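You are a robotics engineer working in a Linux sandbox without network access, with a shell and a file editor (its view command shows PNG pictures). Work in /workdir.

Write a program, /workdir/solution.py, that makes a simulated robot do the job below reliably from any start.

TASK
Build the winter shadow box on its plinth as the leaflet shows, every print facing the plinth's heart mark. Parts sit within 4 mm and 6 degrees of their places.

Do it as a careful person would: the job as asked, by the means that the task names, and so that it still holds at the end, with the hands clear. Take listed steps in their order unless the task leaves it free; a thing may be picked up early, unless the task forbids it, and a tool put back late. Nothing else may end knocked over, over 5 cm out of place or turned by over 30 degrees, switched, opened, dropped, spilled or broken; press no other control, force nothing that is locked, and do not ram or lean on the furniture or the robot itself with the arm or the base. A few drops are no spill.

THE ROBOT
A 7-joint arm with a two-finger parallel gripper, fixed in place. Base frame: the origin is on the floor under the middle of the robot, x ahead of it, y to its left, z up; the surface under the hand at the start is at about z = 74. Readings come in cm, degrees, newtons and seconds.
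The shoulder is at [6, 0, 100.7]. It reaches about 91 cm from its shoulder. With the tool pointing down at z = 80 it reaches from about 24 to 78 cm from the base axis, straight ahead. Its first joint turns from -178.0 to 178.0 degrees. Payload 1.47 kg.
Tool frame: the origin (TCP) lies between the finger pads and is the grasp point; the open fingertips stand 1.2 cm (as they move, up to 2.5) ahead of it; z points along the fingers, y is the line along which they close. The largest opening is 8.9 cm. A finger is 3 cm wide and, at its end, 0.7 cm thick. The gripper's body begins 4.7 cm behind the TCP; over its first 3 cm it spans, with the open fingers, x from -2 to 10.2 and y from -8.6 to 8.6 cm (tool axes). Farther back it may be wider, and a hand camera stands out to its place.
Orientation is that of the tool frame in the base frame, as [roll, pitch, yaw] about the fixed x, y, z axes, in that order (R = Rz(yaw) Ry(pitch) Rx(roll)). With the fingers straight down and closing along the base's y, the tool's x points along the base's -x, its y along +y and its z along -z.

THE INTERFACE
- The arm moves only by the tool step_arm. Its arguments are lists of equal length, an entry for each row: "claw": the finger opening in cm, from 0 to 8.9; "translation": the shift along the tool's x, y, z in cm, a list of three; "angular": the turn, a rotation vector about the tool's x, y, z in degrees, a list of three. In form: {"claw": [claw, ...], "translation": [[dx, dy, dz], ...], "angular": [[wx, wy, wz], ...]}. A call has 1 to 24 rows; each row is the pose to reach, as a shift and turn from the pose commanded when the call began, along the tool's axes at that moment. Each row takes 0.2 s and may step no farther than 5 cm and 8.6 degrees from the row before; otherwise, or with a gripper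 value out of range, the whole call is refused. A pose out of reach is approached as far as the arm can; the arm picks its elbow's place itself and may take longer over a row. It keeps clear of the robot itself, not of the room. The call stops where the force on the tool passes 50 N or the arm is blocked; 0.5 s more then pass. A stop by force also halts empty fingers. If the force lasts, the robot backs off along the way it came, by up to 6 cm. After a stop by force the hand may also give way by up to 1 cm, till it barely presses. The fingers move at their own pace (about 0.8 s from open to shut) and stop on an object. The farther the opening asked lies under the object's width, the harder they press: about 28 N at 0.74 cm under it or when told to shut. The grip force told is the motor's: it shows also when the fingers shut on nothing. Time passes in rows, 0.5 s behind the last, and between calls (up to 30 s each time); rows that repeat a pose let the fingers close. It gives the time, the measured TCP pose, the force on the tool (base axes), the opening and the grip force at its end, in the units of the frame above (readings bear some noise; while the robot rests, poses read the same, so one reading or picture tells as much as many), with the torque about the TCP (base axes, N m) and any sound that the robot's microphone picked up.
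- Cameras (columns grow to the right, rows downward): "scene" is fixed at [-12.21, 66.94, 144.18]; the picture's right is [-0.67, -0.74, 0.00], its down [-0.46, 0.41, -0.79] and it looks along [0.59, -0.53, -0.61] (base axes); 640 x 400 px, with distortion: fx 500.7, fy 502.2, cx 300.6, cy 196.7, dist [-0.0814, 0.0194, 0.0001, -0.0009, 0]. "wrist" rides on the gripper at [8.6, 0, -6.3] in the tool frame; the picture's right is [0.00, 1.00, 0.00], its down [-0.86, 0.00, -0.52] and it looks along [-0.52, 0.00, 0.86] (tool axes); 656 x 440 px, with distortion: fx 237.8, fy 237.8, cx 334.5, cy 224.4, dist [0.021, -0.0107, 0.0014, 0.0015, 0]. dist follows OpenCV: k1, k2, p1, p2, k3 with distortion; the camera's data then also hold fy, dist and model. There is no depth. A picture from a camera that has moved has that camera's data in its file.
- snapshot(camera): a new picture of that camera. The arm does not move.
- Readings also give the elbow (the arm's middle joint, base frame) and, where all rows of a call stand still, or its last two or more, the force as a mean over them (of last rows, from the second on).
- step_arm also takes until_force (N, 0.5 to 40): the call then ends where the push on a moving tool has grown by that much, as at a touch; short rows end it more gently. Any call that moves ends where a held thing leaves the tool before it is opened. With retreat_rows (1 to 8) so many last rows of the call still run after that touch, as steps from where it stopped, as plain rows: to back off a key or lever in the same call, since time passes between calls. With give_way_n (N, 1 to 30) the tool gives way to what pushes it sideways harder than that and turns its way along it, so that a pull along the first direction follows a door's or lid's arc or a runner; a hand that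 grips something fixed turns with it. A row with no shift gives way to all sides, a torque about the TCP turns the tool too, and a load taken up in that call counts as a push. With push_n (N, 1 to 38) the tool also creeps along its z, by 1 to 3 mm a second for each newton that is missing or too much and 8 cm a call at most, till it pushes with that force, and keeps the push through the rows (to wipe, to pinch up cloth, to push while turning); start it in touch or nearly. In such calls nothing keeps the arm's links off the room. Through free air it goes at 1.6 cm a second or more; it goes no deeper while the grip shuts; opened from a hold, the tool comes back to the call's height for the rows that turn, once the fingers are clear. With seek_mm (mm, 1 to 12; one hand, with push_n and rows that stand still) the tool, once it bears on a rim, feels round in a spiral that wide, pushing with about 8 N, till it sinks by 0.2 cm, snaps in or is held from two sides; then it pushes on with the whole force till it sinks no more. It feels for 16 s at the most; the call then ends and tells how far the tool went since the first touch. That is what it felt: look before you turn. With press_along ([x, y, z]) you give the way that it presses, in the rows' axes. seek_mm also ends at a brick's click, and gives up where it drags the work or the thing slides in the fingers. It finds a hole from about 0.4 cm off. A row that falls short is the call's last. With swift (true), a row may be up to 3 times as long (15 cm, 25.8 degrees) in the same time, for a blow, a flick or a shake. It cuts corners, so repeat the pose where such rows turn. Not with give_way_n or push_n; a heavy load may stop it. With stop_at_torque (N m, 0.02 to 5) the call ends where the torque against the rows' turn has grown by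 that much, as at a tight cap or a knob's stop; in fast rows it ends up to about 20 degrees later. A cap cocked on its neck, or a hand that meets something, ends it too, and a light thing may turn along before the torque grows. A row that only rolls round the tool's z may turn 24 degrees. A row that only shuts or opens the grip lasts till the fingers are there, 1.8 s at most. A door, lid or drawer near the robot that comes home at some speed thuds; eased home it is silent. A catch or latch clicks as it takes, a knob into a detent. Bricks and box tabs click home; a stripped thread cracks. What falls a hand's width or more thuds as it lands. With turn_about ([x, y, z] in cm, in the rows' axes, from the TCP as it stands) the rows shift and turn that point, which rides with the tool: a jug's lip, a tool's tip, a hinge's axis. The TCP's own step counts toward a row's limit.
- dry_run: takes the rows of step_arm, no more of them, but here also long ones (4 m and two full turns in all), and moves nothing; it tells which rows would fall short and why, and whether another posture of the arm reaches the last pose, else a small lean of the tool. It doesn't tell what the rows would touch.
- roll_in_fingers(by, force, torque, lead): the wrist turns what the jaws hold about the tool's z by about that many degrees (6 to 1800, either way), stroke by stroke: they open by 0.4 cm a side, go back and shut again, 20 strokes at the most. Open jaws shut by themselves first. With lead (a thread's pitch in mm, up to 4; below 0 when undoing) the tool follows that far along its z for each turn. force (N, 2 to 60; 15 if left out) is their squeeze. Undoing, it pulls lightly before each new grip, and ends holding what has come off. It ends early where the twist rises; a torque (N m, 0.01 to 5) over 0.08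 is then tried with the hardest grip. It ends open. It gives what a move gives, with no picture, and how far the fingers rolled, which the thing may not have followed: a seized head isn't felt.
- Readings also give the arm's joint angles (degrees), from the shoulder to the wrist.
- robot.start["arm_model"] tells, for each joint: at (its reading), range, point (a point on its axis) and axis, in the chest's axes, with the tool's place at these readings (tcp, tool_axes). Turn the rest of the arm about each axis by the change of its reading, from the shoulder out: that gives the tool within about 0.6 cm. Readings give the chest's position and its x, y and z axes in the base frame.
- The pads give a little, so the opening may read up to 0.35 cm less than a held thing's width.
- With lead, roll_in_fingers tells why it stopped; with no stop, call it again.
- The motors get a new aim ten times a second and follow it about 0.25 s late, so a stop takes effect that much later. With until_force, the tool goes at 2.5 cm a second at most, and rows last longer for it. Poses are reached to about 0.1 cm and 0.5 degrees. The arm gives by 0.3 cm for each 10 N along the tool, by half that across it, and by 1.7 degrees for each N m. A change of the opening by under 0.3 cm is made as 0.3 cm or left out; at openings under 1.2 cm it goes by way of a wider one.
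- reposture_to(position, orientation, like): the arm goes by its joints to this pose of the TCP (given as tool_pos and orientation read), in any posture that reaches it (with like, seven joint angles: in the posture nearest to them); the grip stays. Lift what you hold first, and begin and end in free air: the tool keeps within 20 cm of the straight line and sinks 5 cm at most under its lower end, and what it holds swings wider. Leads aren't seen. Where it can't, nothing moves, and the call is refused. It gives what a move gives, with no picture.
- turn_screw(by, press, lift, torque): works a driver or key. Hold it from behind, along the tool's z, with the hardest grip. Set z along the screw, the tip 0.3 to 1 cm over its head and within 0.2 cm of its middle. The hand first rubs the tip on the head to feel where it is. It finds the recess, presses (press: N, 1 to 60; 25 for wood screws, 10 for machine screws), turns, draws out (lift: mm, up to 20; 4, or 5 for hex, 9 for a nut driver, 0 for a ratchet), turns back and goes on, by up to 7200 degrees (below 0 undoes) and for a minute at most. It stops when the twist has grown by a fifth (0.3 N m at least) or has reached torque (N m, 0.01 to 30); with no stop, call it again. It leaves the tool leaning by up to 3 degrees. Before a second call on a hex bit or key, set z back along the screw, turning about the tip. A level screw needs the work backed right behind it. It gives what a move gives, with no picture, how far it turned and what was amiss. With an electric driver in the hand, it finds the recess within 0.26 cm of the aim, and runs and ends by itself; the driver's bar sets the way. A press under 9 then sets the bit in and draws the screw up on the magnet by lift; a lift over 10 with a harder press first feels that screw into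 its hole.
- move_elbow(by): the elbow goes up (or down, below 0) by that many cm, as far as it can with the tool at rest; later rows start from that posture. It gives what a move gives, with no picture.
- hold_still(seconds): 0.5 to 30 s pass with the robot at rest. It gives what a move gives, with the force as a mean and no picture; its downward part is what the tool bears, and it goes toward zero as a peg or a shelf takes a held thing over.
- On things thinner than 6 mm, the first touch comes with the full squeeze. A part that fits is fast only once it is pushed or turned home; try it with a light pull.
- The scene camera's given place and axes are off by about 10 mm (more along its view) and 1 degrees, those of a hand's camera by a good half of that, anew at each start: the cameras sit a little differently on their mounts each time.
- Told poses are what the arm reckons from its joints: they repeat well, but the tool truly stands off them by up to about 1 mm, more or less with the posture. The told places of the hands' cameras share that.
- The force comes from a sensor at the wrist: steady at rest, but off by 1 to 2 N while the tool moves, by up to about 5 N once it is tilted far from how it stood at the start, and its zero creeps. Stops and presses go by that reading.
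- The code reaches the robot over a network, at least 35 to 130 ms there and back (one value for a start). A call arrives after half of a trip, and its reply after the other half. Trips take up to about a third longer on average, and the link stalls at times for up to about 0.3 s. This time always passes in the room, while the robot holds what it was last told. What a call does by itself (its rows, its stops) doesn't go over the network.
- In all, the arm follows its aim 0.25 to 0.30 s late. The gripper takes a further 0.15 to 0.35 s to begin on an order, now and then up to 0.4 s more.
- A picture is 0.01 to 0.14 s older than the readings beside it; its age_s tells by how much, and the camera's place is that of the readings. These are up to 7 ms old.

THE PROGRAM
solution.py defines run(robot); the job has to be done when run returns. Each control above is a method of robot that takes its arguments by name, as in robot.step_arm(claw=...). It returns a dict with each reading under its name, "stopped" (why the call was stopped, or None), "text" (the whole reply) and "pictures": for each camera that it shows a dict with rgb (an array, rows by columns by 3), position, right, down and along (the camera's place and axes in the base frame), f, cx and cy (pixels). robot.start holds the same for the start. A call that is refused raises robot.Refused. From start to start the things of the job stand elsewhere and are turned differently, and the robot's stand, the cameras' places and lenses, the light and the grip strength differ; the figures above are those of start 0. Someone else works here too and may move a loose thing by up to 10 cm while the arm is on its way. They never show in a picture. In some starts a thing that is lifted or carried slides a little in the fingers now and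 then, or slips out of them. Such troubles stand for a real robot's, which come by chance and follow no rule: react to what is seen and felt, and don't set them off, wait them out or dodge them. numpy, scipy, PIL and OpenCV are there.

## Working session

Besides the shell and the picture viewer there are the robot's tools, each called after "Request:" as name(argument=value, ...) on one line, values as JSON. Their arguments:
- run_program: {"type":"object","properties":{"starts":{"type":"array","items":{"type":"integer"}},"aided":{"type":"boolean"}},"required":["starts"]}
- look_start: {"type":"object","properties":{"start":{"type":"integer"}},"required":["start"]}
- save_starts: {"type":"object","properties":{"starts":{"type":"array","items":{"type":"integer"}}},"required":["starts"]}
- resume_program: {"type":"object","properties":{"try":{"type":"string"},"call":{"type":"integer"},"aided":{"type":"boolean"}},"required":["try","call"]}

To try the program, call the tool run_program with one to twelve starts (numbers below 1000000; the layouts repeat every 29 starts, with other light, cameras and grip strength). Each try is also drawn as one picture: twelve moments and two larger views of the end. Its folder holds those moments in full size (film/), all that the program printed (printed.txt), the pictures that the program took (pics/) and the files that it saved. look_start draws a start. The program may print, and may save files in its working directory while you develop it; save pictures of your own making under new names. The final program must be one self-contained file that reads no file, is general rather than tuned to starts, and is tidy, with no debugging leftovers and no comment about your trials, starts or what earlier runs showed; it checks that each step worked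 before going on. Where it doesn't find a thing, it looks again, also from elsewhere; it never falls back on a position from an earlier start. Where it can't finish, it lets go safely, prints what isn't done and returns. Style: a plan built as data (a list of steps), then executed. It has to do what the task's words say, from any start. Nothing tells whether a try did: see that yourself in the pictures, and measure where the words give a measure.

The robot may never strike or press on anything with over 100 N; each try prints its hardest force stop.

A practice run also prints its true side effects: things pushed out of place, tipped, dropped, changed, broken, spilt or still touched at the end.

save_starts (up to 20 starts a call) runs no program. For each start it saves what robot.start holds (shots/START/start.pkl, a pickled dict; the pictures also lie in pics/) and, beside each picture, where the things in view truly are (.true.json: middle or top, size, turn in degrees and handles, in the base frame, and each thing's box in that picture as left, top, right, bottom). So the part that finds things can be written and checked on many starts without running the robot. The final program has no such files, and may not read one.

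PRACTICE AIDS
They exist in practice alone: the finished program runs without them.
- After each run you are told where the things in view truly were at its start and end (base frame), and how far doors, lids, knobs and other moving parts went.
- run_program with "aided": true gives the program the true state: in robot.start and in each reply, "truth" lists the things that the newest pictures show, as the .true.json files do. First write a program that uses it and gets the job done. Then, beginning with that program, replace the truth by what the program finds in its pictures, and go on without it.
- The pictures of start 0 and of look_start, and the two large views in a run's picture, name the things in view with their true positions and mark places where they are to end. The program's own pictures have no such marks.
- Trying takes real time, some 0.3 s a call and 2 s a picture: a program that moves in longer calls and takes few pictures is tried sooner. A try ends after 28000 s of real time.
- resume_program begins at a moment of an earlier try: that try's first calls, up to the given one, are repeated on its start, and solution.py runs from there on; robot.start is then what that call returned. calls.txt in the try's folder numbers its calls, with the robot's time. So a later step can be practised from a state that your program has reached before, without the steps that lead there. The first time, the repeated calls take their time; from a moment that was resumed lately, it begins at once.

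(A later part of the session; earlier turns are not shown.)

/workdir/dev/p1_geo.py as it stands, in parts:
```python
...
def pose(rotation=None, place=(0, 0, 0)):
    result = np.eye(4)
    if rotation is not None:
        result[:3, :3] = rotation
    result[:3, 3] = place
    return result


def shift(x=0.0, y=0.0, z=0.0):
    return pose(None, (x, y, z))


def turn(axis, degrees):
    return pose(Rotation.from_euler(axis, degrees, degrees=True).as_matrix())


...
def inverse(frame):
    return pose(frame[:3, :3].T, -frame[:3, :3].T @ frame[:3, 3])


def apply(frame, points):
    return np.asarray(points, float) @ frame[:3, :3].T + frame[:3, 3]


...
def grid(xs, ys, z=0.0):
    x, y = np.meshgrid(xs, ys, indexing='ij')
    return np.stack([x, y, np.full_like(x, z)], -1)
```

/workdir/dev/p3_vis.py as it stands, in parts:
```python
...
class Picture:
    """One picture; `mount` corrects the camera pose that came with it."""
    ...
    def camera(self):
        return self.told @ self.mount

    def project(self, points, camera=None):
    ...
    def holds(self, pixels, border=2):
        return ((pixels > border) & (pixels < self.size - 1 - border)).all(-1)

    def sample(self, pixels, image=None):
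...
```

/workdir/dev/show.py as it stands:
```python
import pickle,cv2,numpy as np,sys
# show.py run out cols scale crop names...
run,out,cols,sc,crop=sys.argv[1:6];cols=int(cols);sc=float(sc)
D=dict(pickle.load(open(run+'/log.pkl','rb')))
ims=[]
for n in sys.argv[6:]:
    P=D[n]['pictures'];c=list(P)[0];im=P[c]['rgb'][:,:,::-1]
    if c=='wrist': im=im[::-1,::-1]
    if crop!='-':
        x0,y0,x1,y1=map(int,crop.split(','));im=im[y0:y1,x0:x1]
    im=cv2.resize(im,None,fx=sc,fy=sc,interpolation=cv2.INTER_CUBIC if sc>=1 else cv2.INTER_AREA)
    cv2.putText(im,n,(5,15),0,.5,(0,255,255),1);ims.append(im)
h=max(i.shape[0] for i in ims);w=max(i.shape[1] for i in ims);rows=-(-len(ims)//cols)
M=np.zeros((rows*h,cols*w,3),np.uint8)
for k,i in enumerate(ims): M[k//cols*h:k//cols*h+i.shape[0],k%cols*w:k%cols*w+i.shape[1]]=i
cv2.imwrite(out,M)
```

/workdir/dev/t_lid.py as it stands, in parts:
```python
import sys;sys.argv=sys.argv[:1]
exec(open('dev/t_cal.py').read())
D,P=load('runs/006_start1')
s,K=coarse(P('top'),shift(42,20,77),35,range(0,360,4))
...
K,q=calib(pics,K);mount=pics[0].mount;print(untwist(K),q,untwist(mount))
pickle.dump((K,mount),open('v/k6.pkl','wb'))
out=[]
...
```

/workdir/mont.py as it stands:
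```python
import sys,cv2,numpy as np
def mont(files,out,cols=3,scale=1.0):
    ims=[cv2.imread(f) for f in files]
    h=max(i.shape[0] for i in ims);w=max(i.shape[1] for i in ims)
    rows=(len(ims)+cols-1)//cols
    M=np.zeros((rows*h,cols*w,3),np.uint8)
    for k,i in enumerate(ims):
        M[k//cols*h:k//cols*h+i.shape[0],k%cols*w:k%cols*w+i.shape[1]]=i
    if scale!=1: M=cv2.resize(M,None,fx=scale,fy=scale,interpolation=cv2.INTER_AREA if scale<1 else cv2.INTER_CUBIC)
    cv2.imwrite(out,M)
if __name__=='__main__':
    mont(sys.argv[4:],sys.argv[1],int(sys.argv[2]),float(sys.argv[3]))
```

Request:
run_program(starts=[5,15,18,20,24,23], aided=true)

```text
start 5: the program ran to its end; ended at 61 s after 47 calls; force stops 0; side effects: none; picture: runs/013_start5/film.png
truly, at the start (base frame, cm): night sky panel middle [51.7, 41.5, 80.5], turned -90.0 degrees; snowy hills panel middle [43.2, 41.5, 78.9], turned -90.0 degrees; village panel middle [38.7, 41.5, 78.7], turned -90.0 degrees; fir tree middle [33.2, 45.5, 78.2], turned -90.0 degrees; snowman middle [33.2, 37.5, 78.0], turned -90.0 degrees; side wall middle [46.7, 2.5, 80.5], turned -90.0 degrees; side wall middle [51.7, 2.5, 80.5], turned -90.0 degrees; window frame middle [47.5, 41.5, 80.5], turned -90.0 degrees; heart topper middle [27.7, 45.5, 77.8], turned -90.0 degrees; round topper middle [27.7, 37.5, 77.8], turned -90.0 degrees; battery tea light middle [22.7, 21.7, 76.8], turned 130.0 degrees; shadow box lid middle [36.5, 2.5, 76.4], turned 168.0 degrees; slotted plinth middle [36.2, 22.0, 76.0], turned -90.0 degrees; shadow box kit board middle [39.2, 22.0, 75.3], turned -90.0 degrees
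truly, at the end (base frame, cm): night sky panel middle [51.7, 41.5, 80.5], turned -90.0 degrees; snowy hills panel middle [43.2, 41.5, 78.9], turned -90.0 degrees; village panel middle [38.7, 41.5, 78.7], turned -90.0 degrees; fir tree middle [33.2, 45.5, 78.2], turned -90.0 degrees; snowman middle [33.2, 37.5, 78.0], turned -90.0 degrees; side wall middle [46.7, 2.5, 80.5], turned -90.0 degrees; side wall middle [51.7, 2.5, 80.5], turned -90.0 degrees; window frame middle [47.5, 41.5, 80.5], turned -90.0 degrees; heart topper middle [27.7, 45.5, 77.8], turned -90.0 degrees; round topper middle [27.7, 37.5, 77.8], turned -90.0 degrees; battery tea light middle [22.7, 21.7, 76.8], turned 130.0 degrees; shadow box lid middle [36.5, 2.5, 76.4], turned 168.0 degrees; slotted plinth middle [36.2, 22.0, 76.0], turned -90.0 degrees; shadow box kit board middle [39.2, 22.0, 75.3], turned -90.0 degrees; folded teal t-shirt middle [58.2, -18.4, 77.0], turned -89.0 degrees; folded teal t-shirt middle [58.8, -17.8, 75.0], turned -91.0 degrees

start 15: the program ran to its end; ended at 62 s after 47 calls; force stops 0; side effects: none; picture: runs/013_start15/film.png
truly, at the start (base frame, cm): night sky panel middle [51.7, 41.5, 80.5], turned -90.0 degrees; snowy hills panel middle [43.2, 41.5, 78.9], turned -90.0 degrees; village panel middle [38.7, 41.5, 78.7], turned -90.0 degrees; fir tree middle [33.2, 45.5, 78.2], turned -90.0 degrees; snowman middle [33.2, 37.5, 78.0], turned -90.0 degrees; side wall middle [46.7, 2.5, 80.5], turned -90.0 degrees; side wall middle [51.7, 2.5, 80.5], turned -90.0 degrees; window frame middle [47.5, 41.5, 80.5], turned -90.0 degrees; heart topper middle [27.7, 45.5, 77.8], turned -90.0 degrees; round topper middle [27.7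, 37.5, 77.8], turned -90.0 degrees; battery tea light middle [58.7, 15.3, 75.8], turned 90.0 degrees; shadow box lid middle [29.7, 4.2, 76.4], turned -162.0 degrees; slotted plinth middle [36.2, 22.0, 76.0], turned -90.0 degrees; shadow box kit board middle [39.2, 22.0, 75.3], turned -90.0 degrees
truly, at the end (base frame, cm): night sky panel middle [51.7, 41.5, 80.5], turned -90.0 degrees; snowy hills panel middle [43.2, 41.5, 78.9], turned -90.0 degrees; village panel middle [38.7, 41.5, 78.7], turned -90.0 degrees; side wall middle [46.7, 2.5, 80.5], turned -90.0 degrees; side wall middle [51.7, 2.5, 80.5], turned -90.0 degrees; window frame middle [47.5, 41.5, 80.5], turned -90.0 degrees; heart topper middle [27.7, 45.5, 77.8], turned -90.0 degrees; round topper middle [27.7, 37.5, 77.8], turned -90.0 degrees; battery tea light middle [58.7, 15.3, 75.8], turned 90.0 degrees; shadow box lid middle [29.7, 4.2, 76.4], turned -162.0 degrees; slotted plinth middle [36.2, 22.0, 76.0], turned -90.0 degrees; shadow box kit board middle [39.2, 22.0, 75.3], turned -90.0 degrees; folded teal t-shirt middle [58.2, -18.4, 77.0], turned -89.0 degrees; folded teal t-shirt middle [58.8, -17.8, 75.0], turned -91.0 degrees; shadow box leaflet middle [73.0, 25.2, 87.3], turned -91.0 degrees

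start 18: the program ran to its end; ended at 65 s after 47 calls; force stops 0; side effects: none; picture: runs/013_start18/film.png
truly, at the start (base frame, cm): night sky panel middle [51.7, 41.5, 80.5], turned -90.0 degrees; snowy hills panel middle [43.2, 41.5, 78.9], turned -90.0 degrees; village panel middle [38.7, 41.5, 78.7], turned -90.0 degrees; fir tree middle [33.2, 45.5, 78.2], turned -90.0 degrees; snowman middle [33.2, 37.5, 78.0], turned -90.0 degrees; side wall middle [46.7, 2.5, 80.5], turned -90.0 degrees; side wall middle [51.7, 2.5, 80.5], turned -90.0 degrees; window frame middle [47.5, 41.5, 80.5], turned -90.0 degrees; heart topper middle [27.7, 45.5, 77.8], turned -90.0 degrees; round topper middle [27.7, 37.5, 77.8], turned -90.0 degrees; battery tea light middle [59.0, 22.7, 75.8], turned -90.0 degrees; shadow box lid middle [28.9, 2.9, 76.4], turned -66.0 degrees; folded teal t-shirt middle [58.2, -18.4, 77.0], turned -89.0 degrees; folded teal t-shirt middle [58.8, -17.8, 75.0], turned -91.0 degrees; slotted plinth middle [36.2, 22.0, 76.0], turned -90.0 degrees; shadow box kit board middle [39.2, 22.0, 75.3], turned -90.0 degrees
truly, at the end (base frame, cm): night sky panel middle [51.7, 41.5, 80.5], turned -90.0 degrees; snowy hills panel middle [43.2, 41.5, 78.9], turned -90.0 degrees; village panel middle [38.7, 41.5, 78.7], turned -90.0 degrees; fir tree middle [33.2, 45.5, 78.2], turned -90.0 degrees; snowman middle [33.2, 37.5, 78.0], turned -90.0 degrees; side wall middle [46.7, 2.5, 80.5], turned -90.0 degrees; side wall middle [51.7, 2.5, 80.5], turned -90.0 degrees; window frame middle [47.5, 41.5, 80.5], turned -90.0 degrees; heart topper middle [27.7, 45.5, 77.8], turned -90.0 degrees; round topper middle [27.7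, 37.5, 77.8], turned -90.0 degrees; battery tea light middle [59.0, 22.7, 75.8], turned -90.0 degrees; shadow box lid middle [28.9, 2.9, 76.4], turned -66.0 degrees; slotted plinth middle [36.2, 22.0, 76.0], turned -90.0 degrees; shadow box kit board middle [39.2, 22.0, 75.3], turned -90.0 degrees; folded teal t-shirt middle [58.2, -18.4, 77.0], turned -89.0 degrees; folded teal t-shirt middle [58.8, -17.8, 75.0], turned -91.0 degrees

start 20: the program ran to its end; ended at 63 s after 47 calls; force stops 0; side effects: none; picture: runs/013_start20/film.png
truly, at the start (base frame, cm): night sky panel middle [56.7, 46.5, 80.5], turned -90.0 degrees; snowy hills panel middle [48.2, 46.5, 78.9], turned -90.0 degrees; village panel middle [43.7, 46.5, 78.7], turned -90.0 degrees; fir tree middle [38.2, 50.5, 78.2], turned -90.0 degrees; snowman middle [38.2, 42.5, 78.0], turned -90.0 degrees; side wall middle [51.7, 7.5, 80.5], turned -90.0 degrees; side wall middle [56.7, 7.5, 80.5], turned -90.0 degrees; window frame middle [52.5, 46.5, 80.5], turned -90.0 degrees; heart topper middle [32.7, 50.5, 77.8], turned -90.0 degrees; round topper middle [32.7, 42.5, 77.8], turned -90.0 degrees; battery tea light middle [60.7, 17.2, 76.8], turned -53.0 degrees; shadow box lid middle [38.2, 7.5, 76.4], turned -90.0 degrees; slotted plinth middle [41.2, 27.0, 76.0], turned -90.0 degrees; shadow box kit board middle [44.2, 27.0, 75.3], turned -90.0 degrees; shadow box leaflet middle [75.5, 29.3, 87.3], turned -93.0 degrees
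truly, at the end (base frame, cm): night sky panel middle [56.7, 46.5, 80.5], turned -90.0 degrees; snowy hills panel middle [48.2, 46.5, 78.9], turned -90.0 degrees; village panel middle [43.7, 46.5, 78.7], turned -90.0 degrees; fir tree middle [38.2, 50.5, 78.2], turned -90.0 degrees; snowman middle [38.2, 42.5, 78.0], turned -90.0 degrees; side wall middle [51.7, 7.5, 80.5], turned -90.0 degrees; side wall middle [56.7, 7.5, 80.5], turned -90.0 degrees; window frame middle [52.5, 46.5, 80.5], turned -90.0 degrees; heart topper middle [32.7, 50.5, 77.8], turned -90.0 degrees; round topper middle [32.7, 42.5, 77.8], turned -90.0 degrees; battery tea light middle [60.7, 17.2, 76.8], turned -53.0 degrees; shadow box lid middle [38.2, 7.5, 76.4], turned -90.0 degrees; slotted plinth middle [41.2, 27.0, 76.0], turned -90.0 degrees; shadow box kit board middle [44.2, 27.0, 75.3], turned -90.0 degrees; folded teal t-shirt middle [63.2, -13.4, 77.0], turned -89.0 degrees; folded teal t-shirt middle [63.8, -12.9, 75.0], turned -91.0 degrees

start 24: the program ran to its end; ended at 59 s after 47 calls; force stops 0; side effects: none; picture: runs/013_start24/film.png
truly, at the start (base frame, cm): night sky panel middle [51.7, 36.5, 80.5], turned -90.0 degrees; snowy hills panel middle [43.2, 36.5, 78.9], turned -90.0 degrees; village panel middle [38.7, 36.5, 78.7], turned -90.0 degrees; fir tree middle [33.2, 40.5, 78.2], turned -90.0 degrees; snowman middle [33.2, 32.5, 78.0], turned -90.0 degrees; side wall middle [46.7, -2.5, 80.5], turned -90.0 degrees; side wall middle [51.7, -2.5, 80.5], turned -90.0 degrees; window frame middle [47.5, 36.5, 80.5], turned -90.0 degrees; heart topper middle [27.7, 40.5, 77.8], turned -90.0 degrees; round topper middle [27.7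, 32.5, 77.8], turned -90.0 degrees; battery tea light middle [25.2, 17.6, 77.3], turned 156.0 degrees; shadow box lid middle [31.8, -7.3, 76.4], turned -40.0 degrees; shadow box kit board middle [39.2, 17.0, 75.3], turned -90.0 degrees; slotted plinth middle [36.2, 17.0, 76.0], turned -90.0 degrees; yellow t-shirt middle [61.3, 58.3, 77.7], its own corners (two of the hem, then the upper outer ends) [[62.8, 53.5, 74.5], [56.8, 55.2, 74.6], [52.6, 58.1, 74.5], [62.6, 61.8, 74.6]], the middle of its top edge [56.8, 56.5, 79.1], 18% lying open; t-shirt basket middle [60.2, 58.0, 77.2], turned 0.0 degrees
truly, at the end (base frame, cm): night sky panel middle [51.7, 36.5, 80.5], turned -90.0 degrees; snowy hills panel middle [43.2, 36.5, 78.9], turned -90.0 degrees; village panel middle [38.7, 36.5, 78.7], turned -90.0 degrees; fir tree middle [33.2, 40.5, 78.2], turned -90.0 degrees; snowman middle [33.2, 32.5, 78.0], turned -90.0 degrees; side wall middle [46.7, -2.5, 80.5], turned -90.0 degrees; side wall middle [51.7, -2.5, 80.5], turned -90.0 degrees; window frame middle [47.5, 36.5, 80.5], turned -90.0 degrees; heart topper middle [27.7, 40.5, 77.8], turned -90.0 degrees; round topper middle [27.7, 32.5, 77.8], turned -90.0 degrees; battery tea light middle [25.2, 17.6, 77.3], turned 156.0 degrees; shadow box lid middle [31.8, -7.3, 76.4], turned -40.0 degrees; slotted plinth middle [36.2, 17.0, 76.0], turned -90.0 degrees; shadow box kit board middle [39.2, 17.0, 75.3], turned -90.0 degrees; shadow box leaflet middle [66.2, 11.7, 87.3], turned -91.0 degrees; folded teal t-shirt middle [58.2, -23.4, 77.0], turned -89.0 degrees

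start 23: the program ran to its end; ended at 62 s after 47 calls; force stops 0; side effects: none; picture: runs/013_start23/film.png
truly, at the start (base frame, cm): night sky panel middle [51.7, 36.5, 80.5], turned -90.0 degrees; snowy hills panel middle [43.2, 36.5, 78.9], turned -90.0 degrees; village panel middle [38.7, 36.5, 78.7], turned -90.0 degrees; fir tree middle [33.2, 40.5, 78.2], turned -90.0 degrees; snowman middle [33.2, 32.5, 78.0], turned -90.0 degrees; side wall middle [46.7, -2.5, 80.5], turned -90.0 degrees; side wall middle [51.7, -2.5, 80.5], turned -90.0 degrees; window frame middle [47.5, 36.5, 80.5], turned -90.0 degrees; heart topper middle [27.7, 40.5, 77.8], turned -90.0 degrees; round topper middle [27.7, 32.5, 77.8], turned -90.0 degrees; battery tea light middle [27.2, 5.6, 77.3], turned 92.0 degrees; shadow box lid middle [29.3, -8.0, 76.4], turned -103.0 degrees
truly, at the end (base frame, cm): night sky panel middle [51.7, 36.5, 80.5], turned -90.0 degrees; snowy hills panel middle [43.2, 36.5, 78.9], turned -90.0 degrees; village panel middle [38.7, 36.5, 78.7], turned -90.0 degrees; fir tree middle [33.2, 40.5, 78.2], turned -90.0 degrees; snowman middle [33.2, 32.5, 78.0], turned -90.0 degrees; side wall middle [46.7, -2.5, 80.5], turned -90.0 degrees; side wall middle [51.7, -2.5, 80.5], turned -90.0 degrees; window frame middle [47.5, 36.5, 80.5], turned -90.0 degrees; heart topper middle [27.7, 40.5, 77.8], turned -90.0 degrees; round topper middle [27.7, 32.5, 77.8], turned -90.0 degrees; battery tea light middle [27.2, 5.6, 77.3], turned 92.0 degrees; shadow box lid middle [29.3, -8.0, 76.4], turned -103.0 degrees; slotted plinth middle [36.2, 17.0, 76.0], turned -90.0 degrees; shadow box kit board middle [39.2, 17.0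, 75.3], turned -90.0 degrees; folded teal t-shirt middle [58.2, -23.4, 77.0], turned -89.0 degrees; folded teal t-shirt middle [58.8, -22.8, 75.0], turned -91.0 degrees
```

```bash
cd /workdir
python3 dev/show.py runs/013_start18 v/a1.png 4 0.7 - s0 t0 t1 t2;python3 dev/show.py runs/013_start20 v/a2.png 4 0.7 - s1 t0 t1 t2; python3 dev/show.py runs/013_start24 v/a3.png 4 0.7 - s0 t1 l1 r1; python3 dev/show.py runs/013_start5 v/a4.png 4 0.7 - s2 t1 r0 w0; python3 mont.py v/a.png 1 1 v/a1.png v/a2.png v/a3.png v/a4.png; grep -h ^K runs/013*/out.txt
```

```text
K [36.2  22.01 76.99 -0.01  0.    0.1 ] 0.9978813559322034 [-0.03  0.08  0.14  0.43 -0.05  0.37]
K [36.19 22.03 76.94  0.    0.   -0.12] 0.9957627118644068 [ 0.19  0.25 -0.33 -0.17 -0.2   0.41]
K [41.18 26.96 76.96  0.    0.    0.03] 0.9915254237288136 [-0.56 -0.54  0.29  0.07  0.52 -0.36]
K [36.19 17.06 76.97  0.01  0.    0.  ] 0.9947033898305084 [ 0.28  0.24 -0.34 -0.06 -0.13  0.03]
K [36.17 17.05 77.02  0.    0.    0.07] 0.9978813559322034 [-0.07 -0.41 -1.84 -0.43 -0.01 -0.31]
K [36.22 22.03 76.95  0.    0.    0.1 ] 0.9978813559322034 [ 0.02 -0.25 -1.07 -0.4   0.48 -0.14]
```

View /workdir/v/a.png

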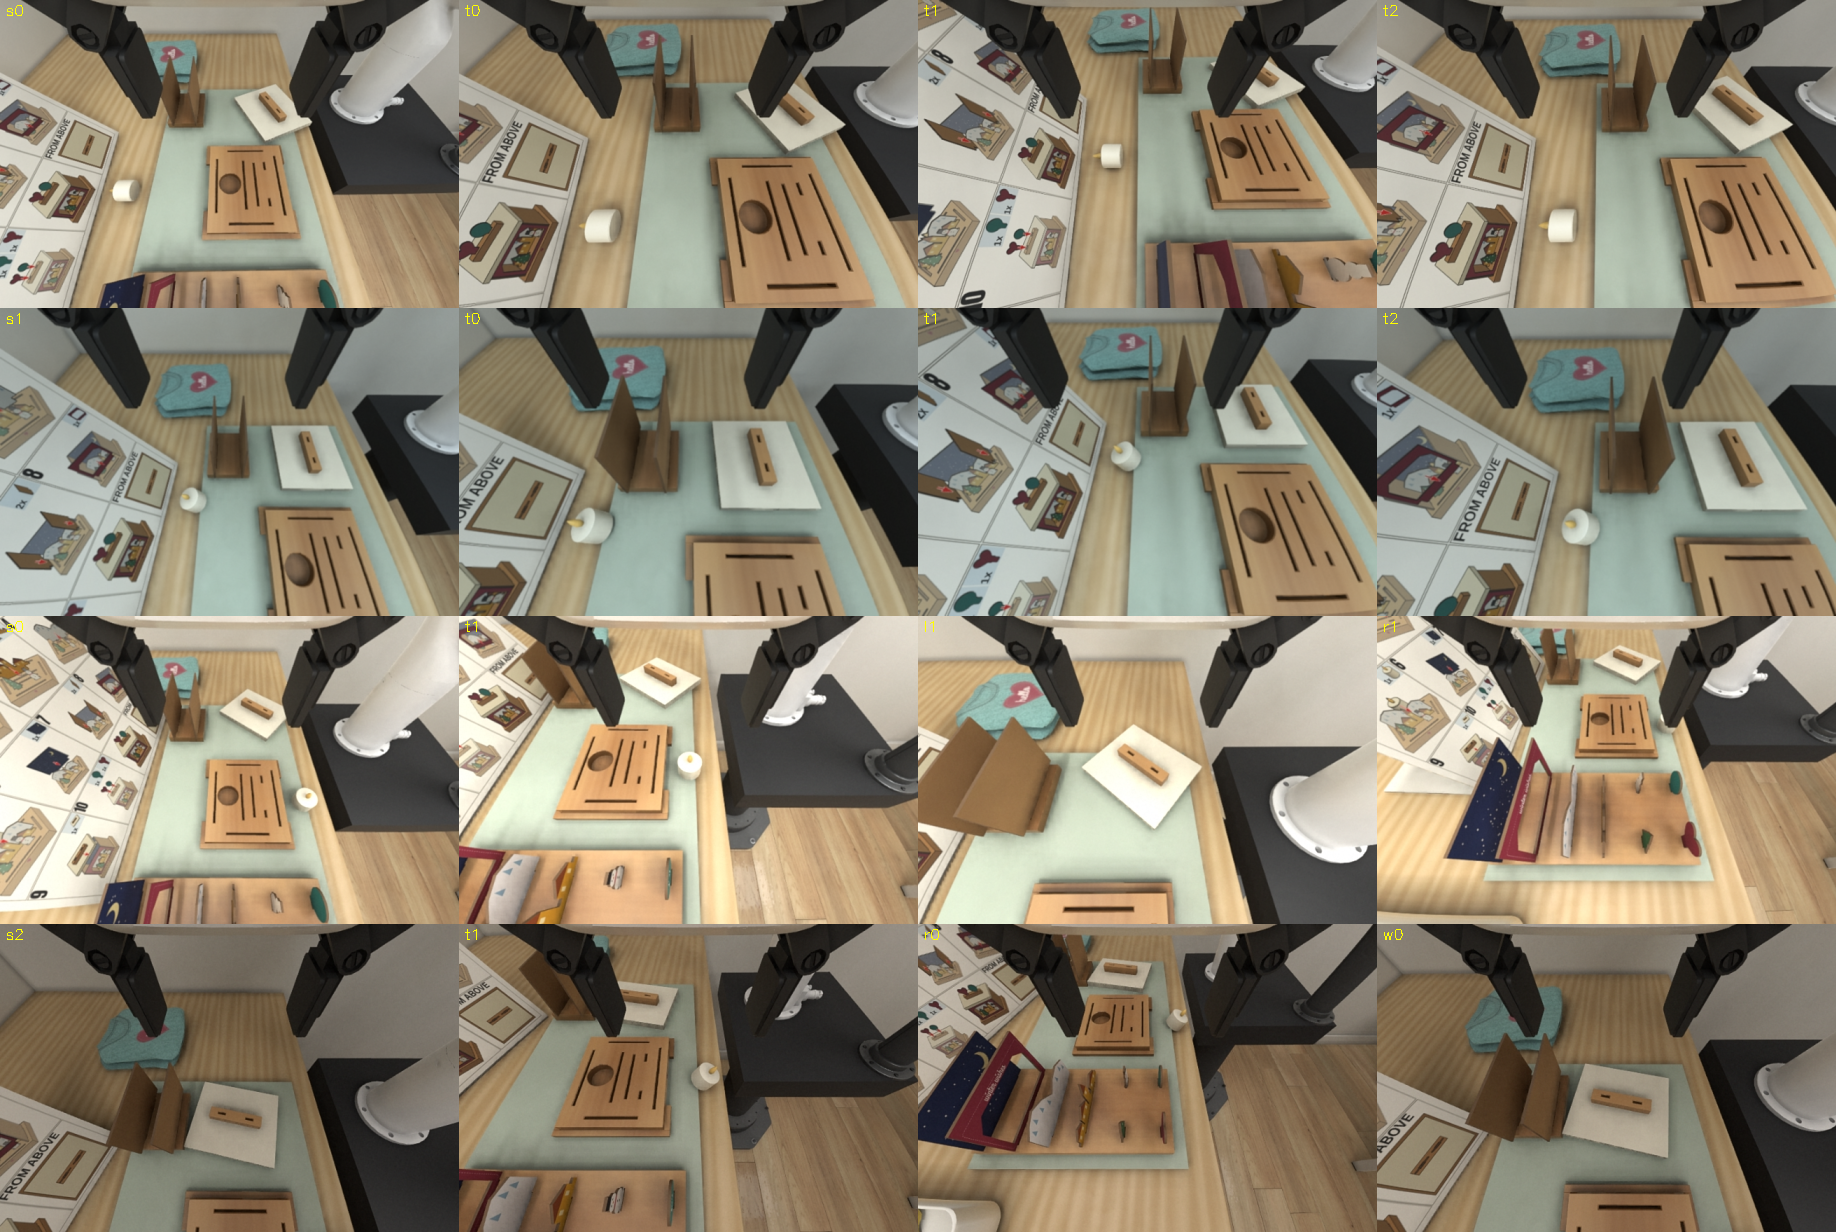

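```bash
cd /workdir; cat > dev/data.py <<'E'
import pickle,glob,time,sys
def load(run):
    L=pickle.load(open(run+'/log.pkl','rb'));D=dict(L);K,mount=D['K']['K'],D['K']['mount']
    def P(n):
        a=D[n]['arm'];return Picture(D[n]['pictures']['wrist'],mount,pose(Rotation.from_euler('xyz',a['orientation'],degrees=True).as_matrix(),a['tool_pos']))
    def T(n,name): return next((t for t in D[n]['truth'] if name in t['name']),None)
    return D,K,P,T
np.set_printoptions(precision=2,suppress=True,linewidth=220)
E
cat > dev/t_col.py <<'E'
exec(open('dev/p1_geo.py').read());exec(open('dev/p3_vis.py').read());exec(open('dev/data.py').read())
def ch(c): c=np.log(np.array(c)+4);return np.array([c[0]-c[1],c[1]-c[2],c[1]])
for run in sorted(glob.glob('runs/01[23]*')):
    D,K,P,T=load(run);n='s0' if 's0' in D else 'top';p=P(n)
    S=lambda pts:np.median(p.sample(p.project(apply(K,pts))).reshape(-1,3),0)
    b=S(grid(np.arange(9,17.),np.arange(-8,8.),-2));o=[b.round(),]
    rel=lambda c:(ch(c)-ch(b))
    o+=[rel(S(grid(np.arange(18.5,19.6,.5),np.arange(-8,8.),-3))),rel(S(grid(np.arange(-6,6.),np.arange(-6,6.),0)))]
    t=T(n,'lid');F=shift(*t['centre'])@turn('z',t['yaw']);o.append(rel(np.median(p.sample(p.project(apply(F,grid([-5,0,5],[-4.5,4.5])))).reshape(-1,3),0)))
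    t=T(n,'tea');c=p.sample(p.project(np.array(t['centre'])+grid([-1,1],[-1,1],.7))).reshape(-1,3);o.append(rel(np.median(c,0)))
    print(run[5:],*o)
E
python3 dev/t_col.py; cat > dev/t_v.py <<'E'
exec(open('dev/p1_geo.py').read());exec(open('dev/p3_vis.py').read());exec(open('dev/data.py').read())
rows=[]
for s in (18,15,20,24,5,23):
    D,K,P,T=load(f'runs/013_start{s}');row=[]
    for n in('t0','t1','t2'):
        p=P(n);c=p.project(np.array(T(n,'tea')['centre']));im=cv2.getRectSubPix(p.rgb,(90,90),tuple(c.tolist()))[::-1,::-1]
        row.append(cv2.resize(im.clip(0,255).astype(np.uint8)[:,:,::-1],None,fx=3,fy=3,interpolation=cv2.INTER_CUBIC))
    rows.append(np.hstack(row))
cv2.imwrite('v/a.png',np.vstack([np.hstack(rows[i:i+2]) for i in(0,2,4)]))
E
python3 dev/t_v.py
```

```text
012_start0 [178. 180. 156.] [ 0.17  0.16 -0.2 ] [ 0.33  0.28 -0.4 ] [0.09 0.   0.02] [ 0.07 -0.02  0.21]
012_start1 [209. 209. 178.] [ 0.19  0.16 -0.21] [ 0.31  0.25 -0.34] [0.09 0.   0.07] [ 0.01 -0.04  0.19]
012_start11 [159. 169. 154.] [ 0.17  0.16 -0.16] [ 0.29  0.21 -0.26] [0.09 0.   0.12] [ 0.08 -0.02  0.25]
012_start2 [166. 167. 144.] [ 0.15  0.16 -0.11] [ 0.34  0.29 -0.38] [0.09 0.   0.08] [ 0.08 -0.02  0.22]
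012_start22 [168. 176. 156.] [ 0.2   0.17 -0.21] [ 0.35  0.27 -0.42] [0.09 0.01 0.05] [ 0.1   0.01 -0.01]
012_start26 [167. 173. 153.] [ 0.08  0.08 -0.07] [ 0.32  0.24 -0.31] [0.09 0.   0.13] [ 0.08 -0.02  0.17]
012_start3 [147. 156. 144.] [ 0.16  0.13 -0.31] [ 0.35  0.26 -0.33] [ 0.1  -0.    0.08] [ 0.09 -0.01  0.26]
012_start6 [163. 169. 150.] [ 0.17  0.17 -0.16] [ 0.32  0.22 -0.33] [0.09 0.   0.  ] [ 0.08 -0.01  0.21]
013_start15 [175. 180. 162.] [ 0.14  0.14 -0.19] [ 0.34  0.28 -0.41] [0.09 0.   0.06] [0.09 0.01 0.16]
013_start18 [187. 202. 183.] [ 0.18  0.15 -0.27] [ 0.34  0.27 -0.4 ] [0.1  0.   0.03] [ 0.08 -0.02  0.21]
013_start20 [154. 176. 165.] [ 0.16  0.16 -0.18] [ 0.35  0.27 -0.43] [0.1  0.   0.04] [0.1  0.   0.04]
013_start23 [173. 178. 158.] [ 0.17  0.15 -0.26] [ 0.34  0.28 -0.41] [ 0.1   0.   -0.02] [ 0.09 -0.01  0.08]
013_start24 [219. 230. 205.] [ 0.16  0.17 -0.28] [ 0.34  0.27 -0.41] [ 0.09  0.01 -0.01] [ 0.05 -0.05  0.1 ]
013_start5 [139. 144. 127.] [ 0.18  0.17 -0.2 ] [ 0.35  0.28 -0.43] [0.09 0.01 0.03] [0.09 0.01 0.01]
```

View /workdir/v/a.png

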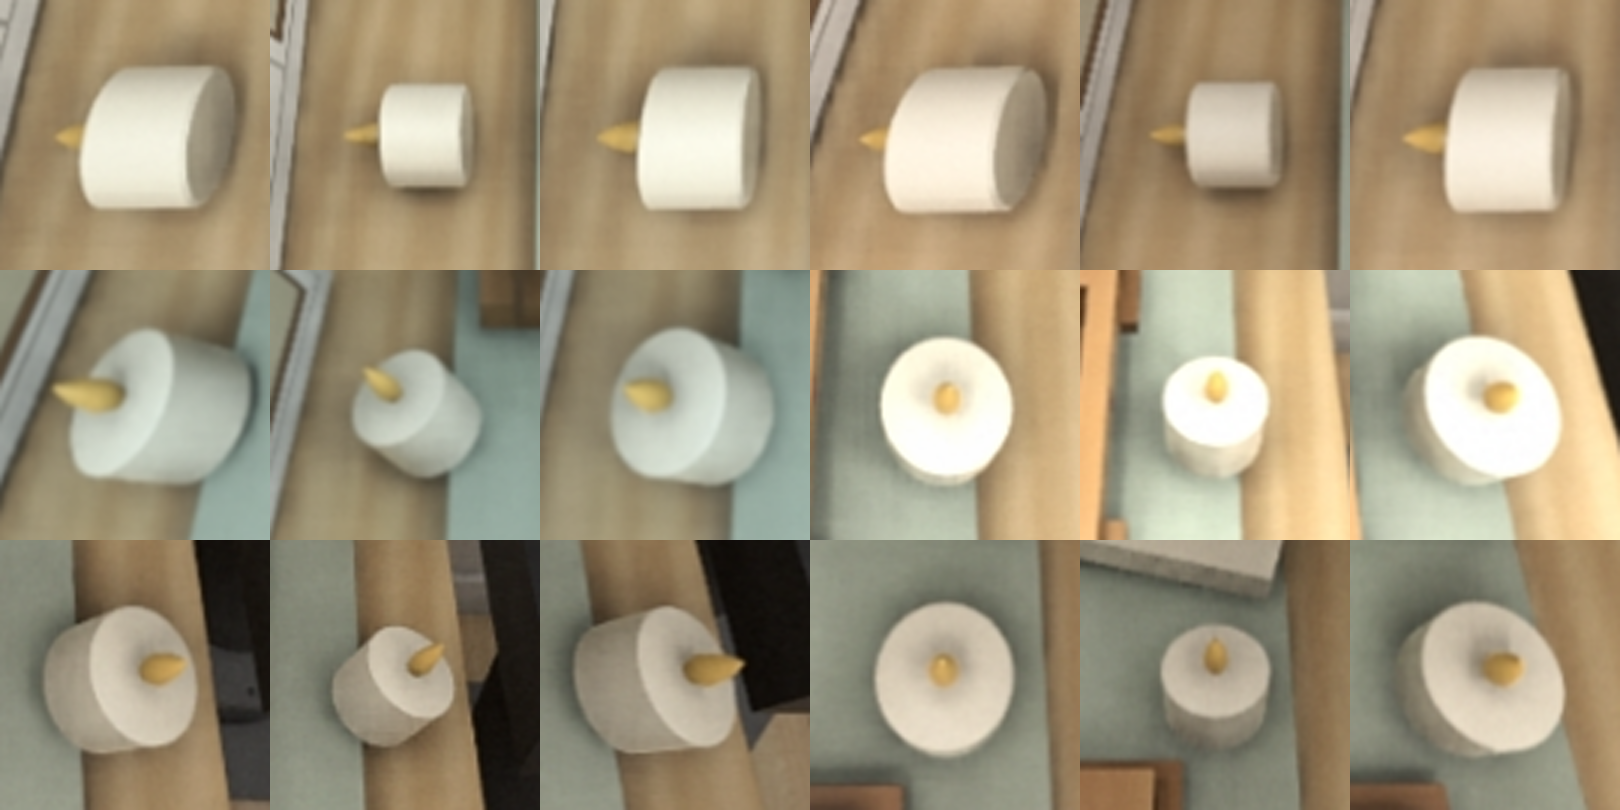

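```bash
cd /workdir
cat > dev/t_out.py <<'E'
import sys;sys.argv=sys.argv[:1]
exec(open('dev/t_cal.py').read())
D,P=load('runs/006_start1');K,mount=pickle.load(open('v/k6.pkl','rb'))
for n in D:
    if n[0] in 'r' or n[:4]=='wall': print(n,apply(inverse(K),P(n,mount).camera[:3,3]).round(0),end='; ')
def face(n,u,v,w,h,res=.025):
    p=P(n,mount);ys=np.arange(w/2,-w/2,-res);zs=np.arange(h,0,-res);Y,Z=np.meshgrid(ys,zs)
    im=p.sample(p.project(apply(K@shift(u-.15,v,-1.7),np.stack([0*Y,Y,Z],-1)))).clip(0,255).astype(np.uint8)[:,:,::-1].copy()
    for y in range(-int(w/2),int(w/2)+1):
        for z in range(0,int(h)+1): cv2.circle(im,(round((w/2-y)/res),round((h-z)/res)),1 if y else 2,(255,255,0),-1)
    cv2.putText(im,n,(2,12),0,.4,(0,0,0));return im
def pad(ims):
    h=max(i.shape[0] for i in ims);im=np.hstack([np.pad(i,((h-i.shape[0],0),(0,4),(0,0))) for i in ims]);return np.pad(im,((0,4),(0,1800-im.shape[1]),(0,0)))
def best(u,v):
    c=[]
    for n in D:
        if n[0]=='r':
            p=P(n,mount);e=apply(inverse(K),p.camera[:3,3])-[u,v,2]
            if p.holds(p.project(apply(K,[u,v,2])),40): c.append((-e[0]/np.linalg.norm(e)**2,n))
    return [n for _,n in sorted(c)[::-1]]
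r1=[face(best(u,v)[k],u,v,5,6.5) for u,v in((-3,15.5),(-3,23.5),(-8.5,23.5),(-8.5,15.5)) for k in (0,1)]
r2=[face(best(2.5,19.5)[k],2.5,19.5,14,7.5) for k in (0,1,2)]
r3=[face(best(7,19.5)[0],7,19.5,14,8),face(best(7,19.5)[1],7,19.5,14,8),face(best(11.3,19.5)[0],11.3,19.5,14,11)]
cv2.imwrite('v/a.png',np.vstack([pad(r1),pad(r2),pad(r3)]))
E
python3 dev/t_out.py
```

```text
r0 [-1. 19. 22.]; r1 [-10.  19.  18.]; r2 [-17.  19.  15.]; r3 [-22.  19.  14.]; r4 [-6. 19. 21.]; r5 [ 4. 19. 24.]; r6 [ 0. 28. 25.]; r7 [10. 29. 27.]; r8 [13. 20. 23.]; r9 [24. 20. 25.]; wall2 [ 25. -20.  24.]; wall0 [ -4. -16.  21.]; wall1 [13. -8. 23.]; 
```

View /workdir/v/a.png

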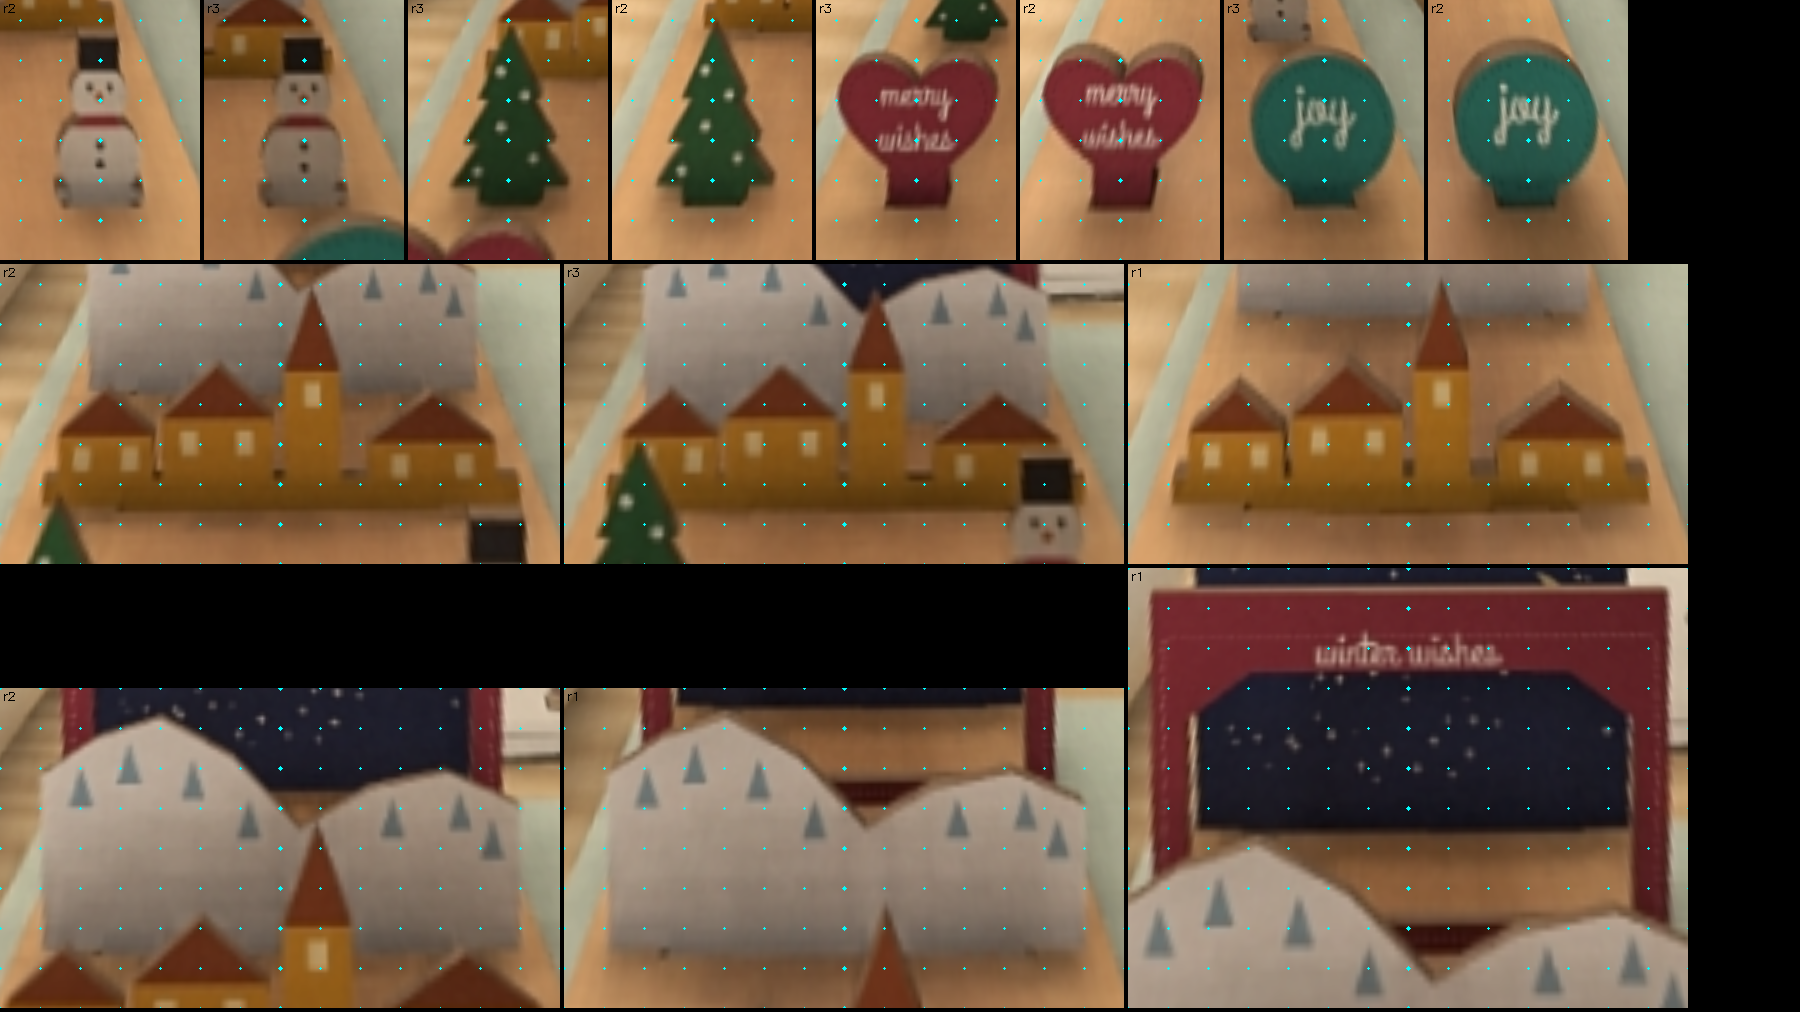

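```bash
cd /workdir; cat > dev/p4_kit.py <<'E'


# ---------------------------------------------------------------- the kit
# The kit's frame lies in the middle of the plinth's top, with x pointing away from the heart mark.
# A part's frame lies in the middle of its foot, with z up; a panel's print faces along -x.

TAB = 1.3
BOARD_TOP, TABLE_TOP, RACK_TOP = -2.0, -3.0, -0.4
WHITE, YELLOW, WOOD = (0.085, -0.01, 0.045), (0.18, 0.65, 0.25), (0.34, 0.28, 0.12)


def mirrored(half):
    return tuple(half) + tuple((-y, z) for y, z in reversed(half))


@dataclass(frozen=True, eq=False)
class Panel:
    name: str
    tint: tuple                 # its colour against the board's: red to green, green to blue, spread
    outline: tuple              # (y, z), beginning at a corner of the tab
    station: tuple              # where the rack holds it
    slot: tuple                 # x, y and turn of its slot, in the plinth or in the lid's handle
    grip: tuple                 # y and z of the fingertips on it
    opening: float = 1.8        # of the fingers on their way down
    beside: float = 0.7         # where, across the slot, its tab is set down first
    route: tuple = ()           # way points of its foot
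    window: tuple = ()
    on_lid: bool = False

    @property
    def slot_length(self):
        return 2 * self.outline[0][0] + 0.15

    @property
    def size(self):
        return np.array([0.3, np.ptp([y for y, _ in self.outline]), max(z for _, z in self.outline)])


SNOWMAN = Panel(
    'snowman', (0.15, 0.05, 0.11),
    mirrored([(0.8, 0), (0.8, TAB), (1.05, TAB), (1.1, 2.6), (0.6, 3.6), (0.7, 4.3), (0.45, 4.7), (0.45, 5.4)]),
    (-3, 15.5), (-3.4, -3.4, 0), (0, 2.2), route=((-3, 15.5, 6), (-2.7, -3.4, 6)))
FIR_TREE = Panel(
    'fir tree', (-0.3, 0.3, 0.3),
    mirrored([(0.6, 0), (0.6, TAB), (0.8, TAB), (0.8, 1.8), (1.5, 1.8), (0.6, 4.0), (0.05, 5.7)]),
    (-3, 23.5), (-3.4, 3.4, 0), (0, 2.2), route=((-3, 23.5, 6), (-2.7, 3.4, 6)))
VILLAGE = Panel(
    'village', (0.5, 1.1, 0.5),
    ((4, 0), (4, TAB), (6, TAB), (5.5, 3.2), (4.3, 4.2), (3, 3.4), (1.5, 4.9), (0, 3.6), (-0.1, 4.8), (-0.8, 6.7),
     (-1.5, 4.8), (-1.5, 2.1), (-2.3, 2.1), (-2.3, 3.1), (-3.8, 4.2), (-5.3, 3.1), (-6, TAB), (-4, TAB), (-4, 0)),
    (2.5, 19.5), (-1.4, 0, 0), (-0.3, 2.3), route=((2.5, 19.5, 6), (-0.7, 0, 6)))
HILLS = Panel(
    'snowy hills', (0.15, 0.05, 0.11),
    ((4.5, 0), (4.5, TAB), (6, TAB), (6, 5.8), (4.5, 6.7), (3, 7.1), (1.2, 6.2), (-0.5, 4.4), (-2, 5.4),
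     (-4.2, 5.8), (-6, 5.1), (-6, TAB), (-4.5, TAB), (-4.5, 0)),
    (7, 19.5), (0.6, 0, 0), (2.6, 5.05), opening=1.4, route=((7, 19.5, 6), (1.3, 0, 6)))
SKY = Panel(
    'night sky', (0.0, -0.45, 0.3), mirrored([(5, 0), (5, TAB), (6.5, TAB), (6.5, 10.3)]),
    (15.5, 19.5), (5.6, 0, 0), (0, 6.6), opening=2.2, beside=0.8,
    route=((15.5, 19.5, 3.5), (15.5, 6, 4.5), (6.4, 0, 4.5)))
WALL_OUTLINE = mirrored([(3.5, 0), (3.5, TAB), (5.75, TAB), (5.75, 10.3)])
LEFT_WALL = Panel(
    'left wall', (0.4, 0.4, 0.12), WALL_OUTLINE, (10.5, -19.5), (0, 6.75, -90), (0, 7.2), opening=2.4, beside=-0.8,
    route=((10.5, -19.5, 12), (0, 7.55, 12)))
RIGHT_WALL = Panel(
    'right wall', (0.4, 0.4, 0.12), WALL_OUTLINE, (15.5, -19.5), (0, -6.75, -90), (0, 7.2), opening=2.4, beside=0.8,
    route=((15.5, -19.5, 12), (0, -7.55, 12)))
FRAME = Panel(
    'window frame', (0.9, -0.15, 0.35), mirrored([(5.5, 0), (5.5, TAB), (6.5, TAB), (6.5, 10.3)]),
    (11.3, 19.5), (-5.6, 0, 0), (0, 6.8), opening=2.4, beside=-0.8,
    route=((11.3, 19.5, 3.5), (-6.8, 19.5, 5), (-6.8, 0, 4.5)),
    window=mirrored([(5.5, 2.6), (5.5, 7.3), (4, 8.3)]))
HEART = Panel(
    'heart topper', (0.9, -0.15, 0.35),
    mirrored([(0.6, 0), (0.6, TAB), (0.75, 2.2), (1.7, 3.1), (2, 3.9), (1.75, 4.6), (1.1, 4.9), (0.05, 4.4)]),
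    (-8.5, 23.5), (0, 2.4, 0), (0, 2.0), beside=0.58, on_lid=True, route=((-8.5, 23.5, 15), (0, 2.4, 15)))
ROUND = Panel(
    'round topper', (-0.7, 0.0, 0.35),
    mirrored([(0.6, 0), (0.6, TAB), (0.85, 1.7), (1.55, 2.3), (1.8, 3.2), (1.55, 4.1), (0.9, 4.75), (0.05, 5)]),
    (-8.5, 15.5), (0, -2.4, 0), (0, 2.0), beside=0.58, on_lid=True,
    route=((-8.5, 15.5, 15), (-5, -2.4, 15), (0, -2.4, 15)))
PANELS = (SNOWMAN, FIR_TREE, VILLAGE, HILLS, SKY, LEFT_WALL, RIGHT_WALL, FRAME, HEART, ROUND)


def slot_of(panel):
    return shift(*panel.slot[:2]) @ turn('z', panel.slot[2])
E
cat > dev/t_tint.py <<'E'
for f in('p1_geo','p3_vis','p4_kit','data'):exec(open(f'dev/{f}.py').read())
def ch(c): c=np.log(np.array(c)+4);return np.stack([c[...,0]-c[...,1],c[...,1]-c[...,2],c[...,1]],-1)
pts={SNOWMAN:[(.5,2.2),(-.5,2.6),(.4,2.9)],FIR_TREE:[(0,2.5),(0,3.8),(.2,2.8)],VILLAGE:[(-.8,3),(1.5,2.5),(-3.8,2.3)],HILLS:[(3,6.5),(-4,5.4),(1.5,5.3)],SKY:[(3,9.6),(0,9.6),(5,9.5)],LEFT_WALL:[(0,9),(3,7),(-3,5)],FRAME:[(4,9.6),(-4,9.6),(0,9.8)],HEART:[(1.2,4.4),(-1.2,4.4),(0,2.3)],ROUND:[(0,4.5),(1.3,3),(0,2.2)]}
for part in pts:
  for side,names in(('front',('r0','w0')),('back',('s1','r1'))):
    o=[]
    for run in sorted(glob.glob('runs/013*')):
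        D,K,P,T=load(run);p=P('s0');b=ch(np.median(p.sample(p.project(apply(K,grid(np.arange(9,17.),np.arange(-8,8.),-2)))).reshape(-1,3),0))
        p=P(names[(part is LEFT_WALL)] if side=='front' else names[part is not LEFT_WALL])
        F=K@shift(*part.station,-1.7);e=apply(inverse(F),p.camera[:3,3])
        if side=='back' and e[0]<2: continue
        o.append(np.median(ch(p.sample(p.project(apply(F,[(np.sign(e[0])*.15,y,z) for y,z in pts[part]]))))-b,0))
    if o: print(part.name,side,round(e[0]),*np.array(o).T)
E
python3 dev/t_tint.py
```

```text
snowman front -3 [0.2  0.16 0.17 0.18 0.2  0.17] [0.02 0.   0.02 0.01 0.04 0.02] [-0.5  -0.42 -0.56 -0.41 -0.53 -0.34]
snowman back 6 [0.19 0.19 0.19 0.19 0.18 0.19] [0.04 0.05 0.05 0.04 0.05 0.04] [-0.36 -0.63 -0.65 -0.53 -0.53 -0.37]
fir tree front -3 [-0.12 -0.16 -0.23 -0.1  -0.12 -0.15] [0.25 0.29 0.32 0.22 0.25 0.27] [-0.86 -1.02 -1.12 -1.01 -0.81 -0.91]
fir tree back 6 [-0.23 -0.24 -0.26 -0.24 -0.24 -0.24] [0.33 0.31 0.33 0.32 0.31 0.37] [-1.01 -1.22 -1.19 -1.12 -1.11 -1.04]
village front -8 [0.42 0.42 0.43 0.44 0.42 0.42] [0.94 0.9  0.96 0.94 0.88 0.92] [-0.7  -0.74 -0.8  -0.81 -0.65 -0.62]
snowy hills front -13 [0.11 0.11 0.11 0.1  0.11 0.11] [-0.05 -0.06 -0.04 -0.03 -0.05 -0.05] [-0.18 -0.22 -0.24 -0.28 -0.1  -0.09]
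night sky front -21 [-0.03 -0.04 -0.05 -0.04 -0.04 -0.04] [-0.53 -0.52 -0.53 -0.51 -0.5  -0.51] [-1.66 -1.69 -1.75 -1.8  -1.54 -1.54]
left wall front -7 [0.32 0.32 0.33 0.32 0.32 0.33] [0.3  0.28 0.29 0.3  0.29 0.3 ] [-0.72 -0.81 -0.76 -0.75 -0.81 -0.7 ]
left wall back 4 [0.35 0.34 0.32 0.36 0.33 0.38] [0.28 0.28 0.26 0.29 0.27 0.32] [-1.   -1.11 -1.07 -1.15 -1.14 -0.99]
window frame front -17 [1.02 1.03 1.02 1.05 0.96 1.03] [-0.3  -0.3  -0.3  -0.29 -0.28 -0.3 ] [-1.6  -1.61 -1.67 -1.73 -1.41 -1.46]
heart topper front 3 [0.59 0.66 0.39 0.57 0.49 0.65] [ 0.02 -0.01  0.07  0.03  0.06  0.02] [-1.1  -1.28 -0.79 -1.21 -0.95 -1.19]
heart topper back 12 [0.93 0.93 0.93 0.93 0.94 0.96] [-0.17 -0.17 -0.19 -0.17 -0.17 -0.17] [-1.43 -1.66 -1.66 -1.61 -1.58 -1.43]
round topper front 3 [-0.04 -0.14  0.11 -0.05  0.02 -0.06] [0.08 0.1  0.1  0.08 0.07 0.1 ] [-0.98 -1.04 -0.95 -1.15 -0.81 -0.97]
round topper back 12 [-0.52 -0.56 -0.58 -0.56 -0.5  -0.55] [0.02 0.02 0.03 0.03 0.02 0.03] [-0.9  -1.11 -1.09 -1.02 -1.   -0.87]
```

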